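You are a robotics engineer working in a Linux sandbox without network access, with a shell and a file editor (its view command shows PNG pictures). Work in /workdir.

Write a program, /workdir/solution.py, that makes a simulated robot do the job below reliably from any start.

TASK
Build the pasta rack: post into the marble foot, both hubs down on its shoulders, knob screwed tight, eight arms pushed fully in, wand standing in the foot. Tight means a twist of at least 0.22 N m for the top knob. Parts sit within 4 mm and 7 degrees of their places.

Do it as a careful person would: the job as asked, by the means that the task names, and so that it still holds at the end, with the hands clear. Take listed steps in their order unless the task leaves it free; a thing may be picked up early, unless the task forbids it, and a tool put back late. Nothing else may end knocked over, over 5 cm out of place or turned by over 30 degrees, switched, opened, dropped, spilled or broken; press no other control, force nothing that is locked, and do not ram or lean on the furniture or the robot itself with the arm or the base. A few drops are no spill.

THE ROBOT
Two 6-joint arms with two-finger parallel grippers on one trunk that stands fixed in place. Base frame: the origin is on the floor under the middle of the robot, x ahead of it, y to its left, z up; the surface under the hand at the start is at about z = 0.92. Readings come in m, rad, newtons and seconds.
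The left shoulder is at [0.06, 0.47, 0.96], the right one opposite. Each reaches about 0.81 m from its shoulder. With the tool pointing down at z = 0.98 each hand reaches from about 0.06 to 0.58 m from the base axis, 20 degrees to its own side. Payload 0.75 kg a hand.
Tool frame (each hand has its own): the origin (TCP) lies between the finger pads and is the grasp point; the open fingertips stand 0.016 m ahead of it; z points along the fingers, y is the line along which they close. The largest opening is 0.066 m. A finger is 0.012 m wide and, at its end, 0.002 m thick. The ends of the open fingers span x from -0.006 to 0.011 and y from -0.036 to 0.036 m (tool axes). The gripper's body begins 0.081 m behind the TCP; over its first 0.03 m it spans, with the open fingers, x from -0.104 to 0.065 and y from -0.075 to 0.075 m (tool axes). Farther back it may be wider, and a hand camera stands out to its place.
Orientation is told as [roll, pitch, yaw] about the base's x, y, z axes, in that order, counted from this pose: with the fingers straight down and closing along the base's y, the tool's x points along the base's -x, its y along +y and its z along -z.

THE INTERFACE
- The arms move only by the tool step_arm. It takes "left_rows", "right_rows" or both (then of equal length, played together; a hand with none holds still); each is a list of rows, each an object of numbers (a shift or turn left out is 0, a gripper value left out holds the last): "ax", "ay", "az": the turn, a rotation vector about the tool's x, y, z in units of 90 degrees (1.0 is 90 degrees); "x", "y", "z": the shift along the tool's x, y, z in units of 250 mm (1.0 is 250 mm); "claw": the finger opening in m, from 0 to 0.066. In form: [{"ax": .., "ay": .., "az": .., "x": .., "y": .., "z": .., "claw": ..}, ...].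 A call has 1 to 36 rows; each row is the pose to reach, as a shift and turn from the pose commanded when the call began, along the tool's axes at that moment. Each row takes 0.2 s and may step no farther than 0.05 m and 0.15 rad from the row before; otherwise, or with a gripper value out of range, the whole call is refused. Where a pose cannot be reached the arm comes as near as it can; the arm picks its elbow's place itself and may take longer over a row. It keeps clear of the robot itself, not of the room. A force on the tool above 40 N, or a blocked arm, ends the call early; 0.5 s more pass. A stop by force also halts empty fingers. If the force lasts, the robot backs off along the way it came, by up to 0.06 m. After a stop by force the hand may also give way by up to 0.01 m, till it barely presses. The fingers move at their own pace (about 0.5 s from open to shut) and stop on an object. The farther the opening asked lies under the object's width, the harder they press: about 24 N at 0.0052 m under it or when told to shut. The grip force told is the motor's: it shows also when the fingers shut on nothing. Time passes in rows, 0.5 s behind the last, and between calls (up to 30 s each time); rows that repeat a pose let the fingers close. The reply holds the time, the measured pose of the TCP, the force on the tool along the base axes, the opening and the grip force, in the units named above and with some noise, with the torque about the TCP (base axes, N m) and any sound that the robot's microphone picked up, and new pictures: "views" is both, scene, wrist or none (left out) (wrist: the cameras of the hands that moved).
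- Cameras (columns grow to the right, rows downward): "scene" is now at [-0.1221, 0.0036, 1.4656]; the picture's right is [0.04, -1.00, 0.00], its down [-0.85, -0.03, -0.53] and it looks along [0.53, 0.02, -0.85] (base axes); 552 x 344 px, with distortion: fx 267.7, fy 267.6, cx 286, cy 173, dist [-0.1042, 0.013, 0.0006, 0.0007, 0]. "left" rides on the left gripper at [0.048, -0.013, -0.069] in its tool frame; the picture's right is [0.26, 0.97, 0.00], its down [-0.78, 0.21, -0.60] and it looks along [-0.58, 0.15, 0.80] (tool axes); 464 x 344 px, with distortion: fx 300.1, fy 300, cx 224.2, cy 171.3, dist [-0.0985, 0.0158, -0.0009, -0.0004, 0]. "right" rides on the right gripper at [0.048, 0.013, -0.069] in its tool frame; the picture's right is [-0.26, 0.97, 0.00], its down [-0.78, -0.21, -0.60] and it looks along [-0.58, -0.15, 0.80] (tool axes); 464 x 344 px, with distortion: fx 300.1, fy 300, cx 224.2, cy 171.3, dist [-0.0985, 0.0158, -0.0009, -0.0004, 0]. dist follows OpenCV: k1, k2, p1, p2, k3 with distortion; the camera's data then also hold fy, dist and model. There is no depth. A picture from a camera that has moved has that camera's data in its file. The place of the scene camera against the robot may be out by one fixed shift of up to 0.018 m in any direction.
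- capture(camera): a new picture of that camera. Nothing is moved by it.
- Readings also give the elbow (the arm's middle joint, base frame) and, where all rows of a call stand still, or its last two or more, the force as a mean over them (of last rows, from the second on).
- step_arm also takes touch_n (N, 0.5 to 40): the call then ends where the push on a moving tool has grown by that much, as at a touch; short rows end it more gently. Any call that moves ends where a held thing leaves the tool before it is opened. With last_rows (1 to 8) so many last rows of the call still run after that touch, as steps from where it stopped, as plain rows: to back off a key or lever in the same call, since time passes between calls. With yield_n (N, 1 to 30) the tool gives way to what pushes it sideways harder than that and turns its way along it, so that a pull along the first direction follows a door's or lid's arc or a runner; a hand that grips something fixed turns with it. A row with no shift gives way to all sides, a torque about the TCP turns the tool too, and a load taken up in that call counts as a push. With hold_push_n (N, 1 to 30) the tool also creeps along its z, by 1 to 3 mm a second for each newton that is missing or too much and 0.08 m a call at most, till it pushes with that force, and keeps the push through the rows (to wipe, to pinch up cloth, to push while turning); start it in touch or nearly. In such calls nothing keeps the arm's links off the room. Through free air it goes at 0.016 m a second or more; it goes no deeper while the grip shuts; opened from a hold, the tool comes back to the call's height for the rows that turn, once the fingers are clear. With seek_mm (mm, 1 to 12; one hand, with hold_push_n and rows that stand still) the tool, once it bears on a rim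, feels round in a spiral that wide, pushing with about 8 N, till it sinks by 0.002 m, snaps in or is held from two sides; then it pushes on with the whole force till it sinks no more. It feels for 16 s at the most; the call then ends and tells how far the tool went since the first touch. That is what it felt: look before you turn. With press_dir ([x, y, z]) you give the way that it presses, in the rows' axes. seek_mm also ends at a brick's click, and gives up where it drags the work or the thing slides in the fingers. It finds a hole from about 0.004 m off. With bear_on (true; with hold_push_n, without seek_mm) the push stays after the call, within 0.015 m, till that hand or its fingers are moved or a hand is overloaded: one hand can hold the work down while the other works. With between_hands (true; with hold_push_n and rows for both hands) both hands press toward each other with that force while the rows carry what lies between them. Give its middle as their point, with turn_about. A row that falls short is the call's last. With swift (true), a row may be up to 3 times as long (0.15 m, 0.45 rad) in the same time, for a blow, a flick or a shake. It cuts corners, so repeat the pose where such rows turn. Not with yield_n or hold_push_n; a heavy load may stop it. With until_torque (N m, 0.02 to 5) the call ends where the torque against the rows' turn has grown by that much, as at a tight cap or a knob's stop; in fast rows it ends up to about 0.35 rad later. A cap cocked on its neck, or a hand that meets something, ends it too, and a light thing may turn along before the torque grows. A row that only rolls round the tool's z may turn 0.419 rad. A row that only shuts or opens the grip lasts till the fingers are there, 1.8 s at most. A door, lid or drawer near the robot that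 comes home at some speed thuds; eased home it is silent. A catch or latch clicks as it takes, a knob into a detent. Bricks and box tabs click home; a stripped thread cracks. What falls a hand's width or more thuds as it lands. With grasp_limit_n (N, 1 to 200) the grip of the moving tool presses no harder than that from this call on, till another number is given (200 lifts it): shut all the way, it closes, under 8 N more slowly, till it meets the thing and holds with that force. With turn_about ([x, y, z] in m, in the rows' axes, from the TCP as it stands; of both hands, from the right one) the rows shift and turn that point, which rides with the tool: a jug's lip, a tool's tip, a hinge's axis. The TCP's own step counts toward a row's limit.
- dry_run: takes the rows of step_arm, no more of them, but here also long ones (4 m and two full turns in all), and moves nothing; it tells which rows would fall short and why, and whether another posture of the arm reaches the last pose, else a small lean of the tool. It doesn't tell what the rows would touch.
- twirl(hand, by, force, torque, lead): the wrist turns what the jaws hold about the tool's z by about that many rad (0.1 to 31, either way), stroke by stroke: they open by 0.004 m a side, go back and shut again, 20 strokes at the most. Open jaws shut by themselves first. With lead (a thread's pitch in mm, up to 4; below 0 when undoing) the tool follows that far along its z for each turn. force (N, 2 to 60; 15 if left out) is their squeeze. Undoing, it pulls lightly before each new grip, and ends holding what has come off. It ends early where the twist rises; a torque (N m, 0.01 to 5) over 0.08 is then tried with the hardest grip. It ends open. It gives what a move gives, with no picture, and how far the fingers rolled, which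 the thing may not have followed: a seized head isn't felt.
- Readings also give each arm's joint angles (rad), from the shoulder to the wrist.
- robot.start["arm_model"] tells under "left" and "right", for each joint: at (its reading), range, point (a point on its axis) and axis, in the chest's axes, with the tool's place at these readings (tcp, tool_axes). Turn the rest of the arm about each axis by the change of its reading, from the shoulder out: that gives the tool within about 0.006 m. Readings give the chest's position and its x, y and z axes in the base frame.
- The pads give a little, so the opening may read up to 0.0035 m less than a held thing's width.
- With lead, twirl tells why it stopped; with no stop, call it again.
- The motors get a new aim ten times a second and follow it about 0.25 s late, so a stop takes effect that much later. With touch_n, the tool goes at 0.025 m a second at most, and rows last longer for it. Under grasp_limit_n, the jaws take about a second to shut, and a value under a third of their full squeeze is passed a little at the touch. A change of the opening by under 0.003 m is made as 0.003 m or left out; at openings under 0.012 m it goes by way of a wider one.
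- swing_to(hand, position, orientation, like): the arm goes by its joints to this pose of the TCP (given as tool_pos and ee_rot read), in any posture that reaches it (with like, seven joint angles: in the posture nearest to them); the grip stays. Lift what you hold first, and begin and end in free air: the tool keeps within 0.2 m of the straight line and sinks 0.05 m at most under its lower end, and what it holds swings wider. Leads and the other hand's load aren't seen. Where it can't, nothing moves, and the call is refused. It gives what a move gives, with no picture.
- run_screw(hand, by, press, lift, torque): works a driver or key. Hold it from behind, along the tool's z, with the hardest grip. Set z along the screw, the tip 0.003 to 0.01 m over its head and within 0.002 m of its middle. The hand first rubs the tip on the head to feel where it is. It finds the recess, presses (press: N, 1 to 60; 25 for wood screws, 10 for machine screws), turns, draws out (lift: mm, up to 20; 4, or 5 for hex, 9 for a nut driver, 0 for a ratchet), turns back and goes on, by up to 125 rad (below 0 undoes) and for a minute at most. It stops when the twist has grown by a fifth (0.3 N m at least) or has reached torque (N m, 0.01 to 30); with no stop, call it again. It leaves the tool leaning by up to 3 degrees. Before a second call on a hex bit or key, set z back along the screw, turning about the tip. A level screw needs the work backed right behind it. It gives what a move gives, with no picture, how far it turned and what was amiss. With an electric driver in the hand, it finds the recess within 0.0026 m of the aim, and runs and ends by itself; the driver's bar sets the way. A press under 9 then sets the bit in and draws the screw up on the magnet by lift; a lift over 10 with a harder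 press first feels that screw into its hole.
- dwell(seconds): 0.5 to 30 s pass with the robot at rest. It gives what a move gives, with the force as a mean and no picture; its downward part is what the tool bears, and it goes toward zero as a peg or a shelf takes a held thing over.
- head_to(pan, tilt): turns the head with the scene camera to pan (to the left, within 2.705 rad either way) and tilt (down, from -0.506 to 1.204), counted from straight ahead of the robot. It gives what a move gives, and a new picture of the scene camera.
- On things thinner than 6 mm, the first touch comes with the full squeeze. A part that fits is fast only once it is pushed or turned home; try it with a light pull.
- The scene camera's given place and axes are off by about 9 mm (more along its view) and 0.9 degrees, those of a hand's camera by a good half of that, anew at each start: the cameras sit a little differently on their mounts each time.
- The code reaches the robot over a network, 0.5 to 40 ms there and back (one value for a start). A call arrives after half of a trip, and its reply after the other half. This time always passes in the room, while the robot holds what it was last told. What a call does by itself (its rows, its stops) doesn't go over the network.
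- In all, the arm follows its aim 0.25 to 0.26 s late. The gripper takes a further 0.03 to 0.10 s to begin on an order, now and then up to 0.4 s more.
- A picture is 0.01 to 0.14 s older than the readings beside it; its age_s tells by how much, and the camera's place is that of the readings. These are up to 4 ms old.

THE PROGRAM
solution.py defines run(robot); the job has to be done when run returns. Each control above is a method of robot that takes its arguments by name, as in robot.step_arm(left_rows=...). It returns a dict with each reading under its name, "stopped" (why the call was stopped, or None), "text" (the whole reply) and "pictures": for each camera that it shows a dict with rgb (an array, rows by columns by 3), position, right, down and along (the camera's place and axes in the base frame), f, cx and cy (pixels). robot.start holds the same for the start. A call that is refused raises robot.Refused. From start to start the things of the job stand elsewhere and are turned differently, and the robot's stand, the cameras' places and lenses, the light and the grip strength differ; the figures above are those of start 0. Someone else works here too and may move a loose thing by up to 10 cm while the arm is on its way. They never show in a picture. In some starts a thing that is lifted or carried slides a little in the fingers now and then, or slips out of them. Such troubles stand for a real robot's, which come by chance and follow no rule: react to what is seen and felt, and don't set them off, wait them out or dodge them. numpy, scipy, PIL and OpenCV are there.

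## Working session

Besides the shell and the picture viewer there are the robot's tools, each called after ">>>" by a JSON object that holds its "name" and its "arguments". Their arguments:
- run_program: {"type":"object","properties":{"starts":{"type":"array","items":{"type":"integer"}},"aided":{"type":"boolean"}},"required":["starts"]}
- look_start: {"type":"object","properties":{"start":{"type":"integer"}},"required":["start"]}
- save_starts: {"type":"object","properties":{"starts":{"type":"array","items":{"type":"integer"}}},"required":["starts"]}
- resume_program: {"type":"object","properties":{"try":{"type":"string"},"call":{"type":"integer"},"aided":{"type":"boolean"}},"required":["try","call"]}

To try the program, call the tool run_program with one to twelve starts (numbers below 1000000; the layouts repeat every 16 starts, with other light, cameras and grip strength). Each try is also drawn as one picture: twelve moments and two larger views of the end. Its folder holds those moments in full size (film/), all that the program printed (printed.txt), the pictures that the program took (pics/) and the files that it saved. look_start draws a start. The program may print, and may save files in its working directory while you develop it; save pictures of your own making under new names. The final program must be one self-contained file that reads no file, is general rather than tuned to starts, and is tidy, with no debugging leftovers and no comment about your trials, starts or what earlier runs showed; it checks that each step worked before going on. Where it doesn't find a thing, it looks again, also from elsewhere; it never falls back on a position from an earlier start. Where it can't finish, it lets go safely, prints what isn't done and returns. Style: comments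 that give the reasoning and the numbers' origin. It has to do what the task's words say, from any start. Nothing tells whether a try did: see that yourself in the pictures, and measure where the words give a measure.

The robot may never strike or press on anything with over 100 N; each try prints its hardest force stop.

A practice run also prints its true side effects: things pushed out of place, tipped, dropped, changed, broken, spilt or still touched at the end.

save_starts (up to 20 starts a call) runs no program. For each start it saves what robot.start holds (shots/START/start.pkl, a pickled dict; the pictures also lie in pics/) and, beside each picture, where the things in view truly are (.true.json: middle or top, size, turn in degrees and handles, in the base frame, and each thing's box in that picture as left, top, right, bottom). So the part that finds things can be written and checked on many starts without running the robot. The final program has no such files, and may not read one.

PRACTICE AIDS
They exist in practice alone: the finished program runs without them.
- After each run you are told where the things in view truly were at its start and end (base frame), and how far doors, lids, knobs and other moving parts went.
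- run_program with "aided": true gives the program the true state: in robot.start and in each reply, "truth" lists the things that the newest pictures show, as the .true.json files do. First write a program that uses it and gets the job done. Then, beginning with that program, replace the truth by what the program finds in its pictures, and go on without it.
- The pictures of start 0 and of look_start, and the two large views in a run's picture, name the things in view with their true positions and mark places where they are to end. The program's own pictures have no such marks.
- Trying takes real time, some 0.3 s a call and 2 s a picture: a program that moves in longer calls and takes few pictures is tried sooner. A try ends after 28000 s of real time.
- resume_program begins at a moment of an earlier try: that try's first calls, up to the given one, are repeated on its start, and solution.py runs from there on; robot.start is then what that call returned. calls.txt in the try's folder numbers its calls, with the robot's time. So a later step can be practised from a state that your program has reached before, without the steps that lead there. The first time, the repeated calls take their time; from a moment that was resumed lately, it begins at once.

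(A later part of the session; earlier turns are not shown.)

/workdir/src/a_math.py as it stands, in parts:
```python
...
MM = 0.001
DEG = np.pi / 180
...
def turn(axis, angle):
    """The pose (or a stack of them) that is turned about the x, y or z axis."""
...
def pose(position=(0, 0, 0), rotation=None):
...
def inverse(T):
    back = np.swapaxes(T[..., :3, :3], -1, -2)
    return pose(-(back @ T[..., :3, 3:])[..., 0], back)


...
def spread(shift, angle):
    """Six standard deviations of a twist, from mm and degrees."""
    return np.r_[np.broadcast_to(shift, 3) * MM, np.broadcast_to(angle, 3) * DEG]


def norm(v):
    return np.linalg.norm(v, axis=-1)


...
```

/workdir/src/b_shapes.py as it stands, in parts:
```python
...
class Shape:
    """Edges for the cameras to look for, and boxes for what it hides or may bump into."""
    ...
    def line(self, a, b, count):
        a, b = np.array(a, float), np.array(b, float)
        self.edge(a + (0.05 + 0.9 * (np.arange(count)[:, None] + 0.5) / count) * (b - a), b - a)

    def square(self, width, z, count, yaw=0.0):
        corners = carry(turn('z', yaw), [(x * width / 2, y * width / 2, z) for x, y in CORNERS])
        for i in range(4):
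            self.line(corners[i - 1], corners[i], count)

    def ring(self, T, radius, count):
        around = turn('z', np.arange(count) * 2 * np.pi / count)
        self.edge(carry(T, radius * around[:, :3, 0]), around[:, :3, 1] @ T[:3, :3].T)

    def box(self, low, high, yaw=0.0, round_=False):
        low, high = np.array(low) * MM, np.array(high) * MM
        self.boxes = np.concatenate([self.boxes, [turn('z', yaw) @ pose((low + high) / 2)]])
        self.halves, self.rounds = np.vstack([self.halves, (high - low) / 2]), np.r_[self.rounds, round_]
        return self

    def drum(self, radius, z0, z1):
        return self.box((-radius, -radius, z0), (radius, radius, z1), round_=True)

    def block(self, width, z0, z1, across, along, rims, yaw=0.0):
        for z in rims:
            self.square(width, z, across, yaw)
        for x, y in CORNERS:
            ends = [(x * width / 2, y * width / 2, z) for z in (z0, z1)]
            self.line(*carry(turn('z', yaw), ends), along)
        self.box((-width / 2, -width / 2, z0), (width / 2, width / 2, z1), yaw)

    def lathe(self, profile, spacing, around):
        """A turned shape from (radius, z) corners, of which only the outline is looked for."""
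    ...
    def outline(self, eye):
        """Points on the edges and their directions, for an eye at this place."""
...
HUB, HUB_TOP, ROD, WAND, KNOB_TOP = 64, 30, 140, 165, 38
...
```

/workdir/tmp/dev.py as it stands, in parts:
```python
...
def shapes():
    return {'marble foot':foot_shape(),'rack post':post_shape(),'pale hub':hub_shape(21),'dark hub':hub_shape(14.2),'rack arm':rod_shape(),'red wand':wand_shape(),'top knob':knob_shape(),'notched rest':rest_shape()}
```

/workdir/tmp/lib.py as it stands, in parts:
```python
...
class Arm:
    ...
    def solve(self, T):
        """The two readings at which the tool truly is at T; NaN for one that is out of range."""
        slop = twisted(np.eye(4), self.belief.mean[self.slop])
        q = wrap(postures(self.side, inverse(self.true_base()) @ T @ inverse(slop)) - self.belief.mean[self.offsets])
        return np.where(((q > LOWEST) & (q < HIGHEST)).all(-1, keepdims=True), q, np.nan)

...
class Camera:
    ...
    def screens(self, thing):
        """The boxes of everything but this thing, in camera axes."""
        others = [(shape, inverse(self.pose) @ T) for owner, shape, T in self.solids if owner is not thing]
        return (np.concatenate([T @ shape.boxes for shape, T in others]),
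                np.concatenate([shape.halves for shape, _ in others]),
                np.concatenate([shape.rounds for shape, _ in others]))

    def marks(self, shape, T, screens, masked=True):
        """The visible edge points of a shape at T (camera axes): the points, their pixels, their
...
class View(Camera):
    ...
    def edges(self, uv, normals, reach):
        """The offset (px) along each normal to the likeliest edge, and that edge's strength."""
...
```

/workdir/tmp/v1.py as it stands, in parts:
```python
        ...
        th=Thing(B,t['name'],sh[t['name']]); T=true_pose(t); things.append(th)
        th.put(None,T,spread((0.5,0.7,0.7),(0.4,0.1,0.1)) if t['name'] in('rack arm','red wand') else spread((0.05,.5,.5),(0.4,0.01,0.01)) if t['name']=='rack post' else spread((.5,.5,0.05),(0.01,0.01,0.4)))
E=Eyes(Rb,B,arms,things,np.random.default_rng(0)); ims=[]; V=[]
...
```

View /workdir/tmp/s1.png

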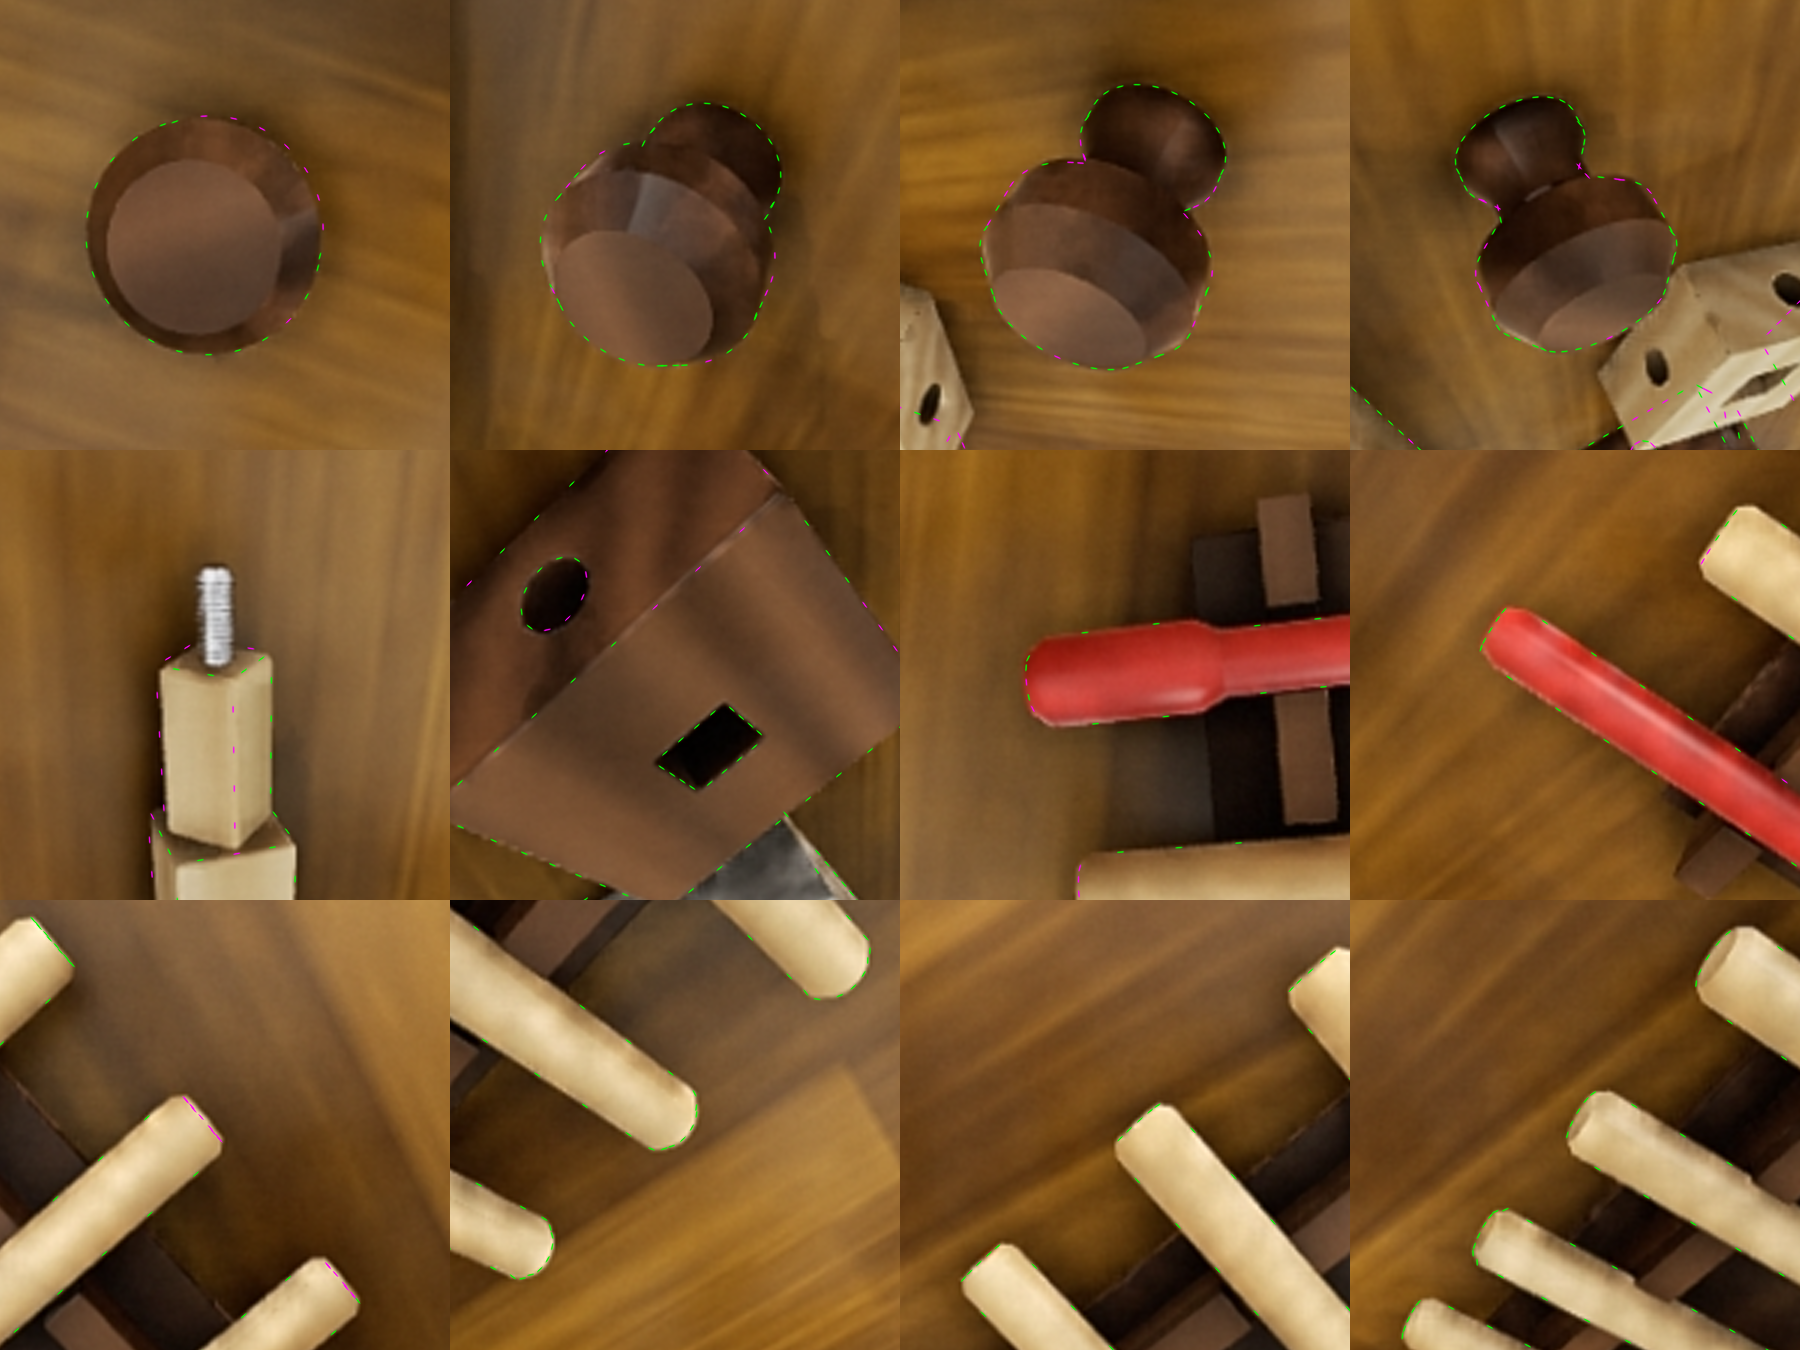

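```bash
cd /workdir && cat > tmp/v2.py <<'E'
import sys; sys.path.insert(0,'/workdir/tmp')
from v1 import *
from scipy.optimize import minimize
def mk(name,p):
    if name=='top knob': return Shape(30).drum(12,0,6).lathe([(p[0],0),(p[1],p[2]),(p[3],p[4]),(p[5],p[6]),(p[7],p[8]),(p[9],p[10]),(p[11],p[12])],1.5,48)
    if name=='rack arm': return Shape(11).drum(5,0,1).lathe([(p[0],-p[3]),(p[1],p[2]-p[3]),(p[1],p[3]-p[2]),(p[0],p[3])],5,24)
    if name=='red wand': return Shape(11).drum(5,0,1).lathe([(p[0],-82.5),(p[1],p[2]),(p[1],p[3]),(p[4],p[5]),(p[4],p[6]),(p[7],p[8])],2,24)
    if name=='rack post':
        s=Shape(26); s.block(p[0],0,28,3,4,(0,)); s.block(p[1],p[4],p[5],3,16,(p[4],p[5])); s.block(p[2],p[5],p[6],3,8,(p[6],)); s.block(p[3],p[6],p[7],2,4,(p[7],),45*DEG); return s
    if name=='dark hub':
        s=Shape(45); s.block(p[0],-p[1],p[1],8,4,(-p[1],p[1])); s.square(p[2],15,4)
        for k in range(4): s.ring(turn('z', k * np.pi / 2) @ pose((HUB / 2, 0, 0)) @ turn('y', np.pi / 2), p[3], 10)
        return s
for name,p in(('top knob',[12,12,4,8,10,9,15,17,23,17,32,12,38]),('rack arm',[4.3,5.5,1.5,70]),('red wand',[3.8,5,-81,52,7,57,79,4.5,82.5]),('rack post',[18,26,20,13,28,220,285,314]),('dark hub',[63.8,15,14.2,5.7])):
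    p=np.array(p,float); p0=p.copy()
    for it in range(7):
        s=mk(name,p); H=np.eye(len(p))*0.3; g=0.3*(p0-p); tot=[]
        for v,C,Ts in V:
            for th,T in zip(things,Ts):
                if th.name!=name: continue
                Tc=inverse(C)@T
                if norm(Tc[:3,3])>0.36: continue
                scr=v.screens(th); pts,uv,n,mv=v.marks(s,Tc,scr)
                if len(uv)<12: continue
                off,st=v.edges(uv,n,3 if it<4 else 2); w=st/(st+8)/(1+(off/0.6)**2)*(abs(off)<2.5)/0.4**2; Jp=np.zeros((len(uv),len(p)))
                for j in range(len(p)):
                    P2,_=mk(name,p+0.02*np.eye(len(p))[j]).outline(inverse(Tc)[:3,3]); d=norm(P2[None]-pts[:,None]); k=d.argmin(1); ok=d.min(1)<0.06*MM
                    Jp[:,j]=((P2[k]-pts)*mv[:,:3]).sum(1)/0.02*ok
                A=np.linalg.inv(mv.T@(w[:,None]*mv)+np.diag(1/spread(0.25,0.15)**2)); Bm=mv.T@(w[:,None]*Jp)
                H+=Jp.T@(w[:,None]*Jp)-Bm.T@A@Bm; g+=Jp.T@(w*off)-Bm.T@A@(mv.T@(w*off)); tot.append(np.mean(abs(off)<0.7))
        p+=np.linalg.solve(H,g)
    print(name,p,'sd',np.sqrt(np.diag(np.linalg.inv(H))),round(np.mean(tot),2))
E
python3 tmp/v2.py
```

```text
top knob [11.89 11.96  2.69  8.96  8.27  9.13 14.98 15.81 21.11 16.95 31.91 12.03 38.46] sd [0.04 0.06 0.17 0.16 0.43 0.23 1.82 0.04 0.1  0.03 0.1  0.11 0.1 ] 0.92
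rack arm [ 4.06  5.53  2.04 70.15] sd [0.08 0.01 0.09 0.05] 0.93
red wand [  3.06   5.09 -80.46  52.25   7.13  56.78  78.59   4.41  82.62] sd [0.41 0.01 0.26 0.38 0.03 0.34 0.21 0.21 0.19] 0.93
rack post [ 17.51  25.94  19.5   12.8   28.08 219.98 285.19 314.54] sd [0.3  0.07 0.07 0.18 0.79 0.22 0.19 0.36] 0.81
dark hub [64.11 14.81 14.39  5.74] sd [0.11 0.06 0.12 0.07] 0.82
```

```bash
cd /workdir && cat > tmp/v3.py <<'E'
import sys; sys.path.insert(0,'/workdir/tmp')
from v1 import *
def mk(p):
    s=Shape(50)
    for w in(1,-1):
        s.line((w*p[0],-150,p[1]),(w*p[0],150,p[1]),40); s.line((-45,w*p[2],p[1]),(45,w*p[2],p[1]),12)
        for k in range(10):
            y=(k-4.5)*33
            if 0<k<9:
                for e in(1,-1): s.line((w*p[3]+e*p[4],y-8,p[5]),(w*p[3]+e*p[4],y+8,p[5]),3)
    s.box((-1,-1,0),(1,1,1)); return s
p=np.array([50,4,155,35,4,21.]); th=things[-1]; T=th.pose()
for it in range(12):
    s=mk(p); H=np.eye(8)*0.3; g=np.zeros(8); tot=[]
    for v,C,Ts in V[10:19]:
        Tc=inverse(C)@T; v.pose=C; pts,uv,n,mv=v.marks(s,Tc,v.screens(th))
        if len(uv)<10: continue
        W=(14,14,10,10,8,6,5,4,3,3,2,2)[it]; off,st=v.edges(uv,n,W); w=st/(st+8)/(1+(off/(0.3*W))**2); k=norm(s.points[None]-pts[:,None]).argmin(1)
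        Jp=np.c_[np.transpose([((mk(p+np.eye(6)[j]).points[k]-pts)*mv[:,:3]).sum(1) for j in range(6)]),mv[:,:2]*MM]
        H+=Jp.T@(w[:,None]*Jp); g+=Jp.T@(w*off); tot.append(np.mean(abs(off)<1))
    d=np.linalg.solve(H,g); p+=d[:6]; T=T@pose((d[6]*MM,d[7]*MM,0))
print(p,np.mean(tot),(inverse(th.pose())@T)[:3,3]*1e3)
print(np.array([(inverse(T)@t.pose())[:3,3]*1e3 for t in things if t.name in('rack arm','red wand')]))
E
python3 tmp/v3.py
```

```text
[ 49.74   1.33 153.39  36.13   3.98  19.28] 0.5658264457951125 [-1.71  1.61  0.  ]
[[   2.79  131.93   20.94]
 [   2.64   98.61   20.95]
 [   2.49   65.58   20.76]
 [   2.19   32.74   20.76]
 [   2.05   -0.17   20.77]
 [   1.79  -33.2    20.61]
 [   1.46  -66.11   20.66]
 [   1.52  -99.08   20.56]
 [  -6.4  -131.64   20.36]]
```

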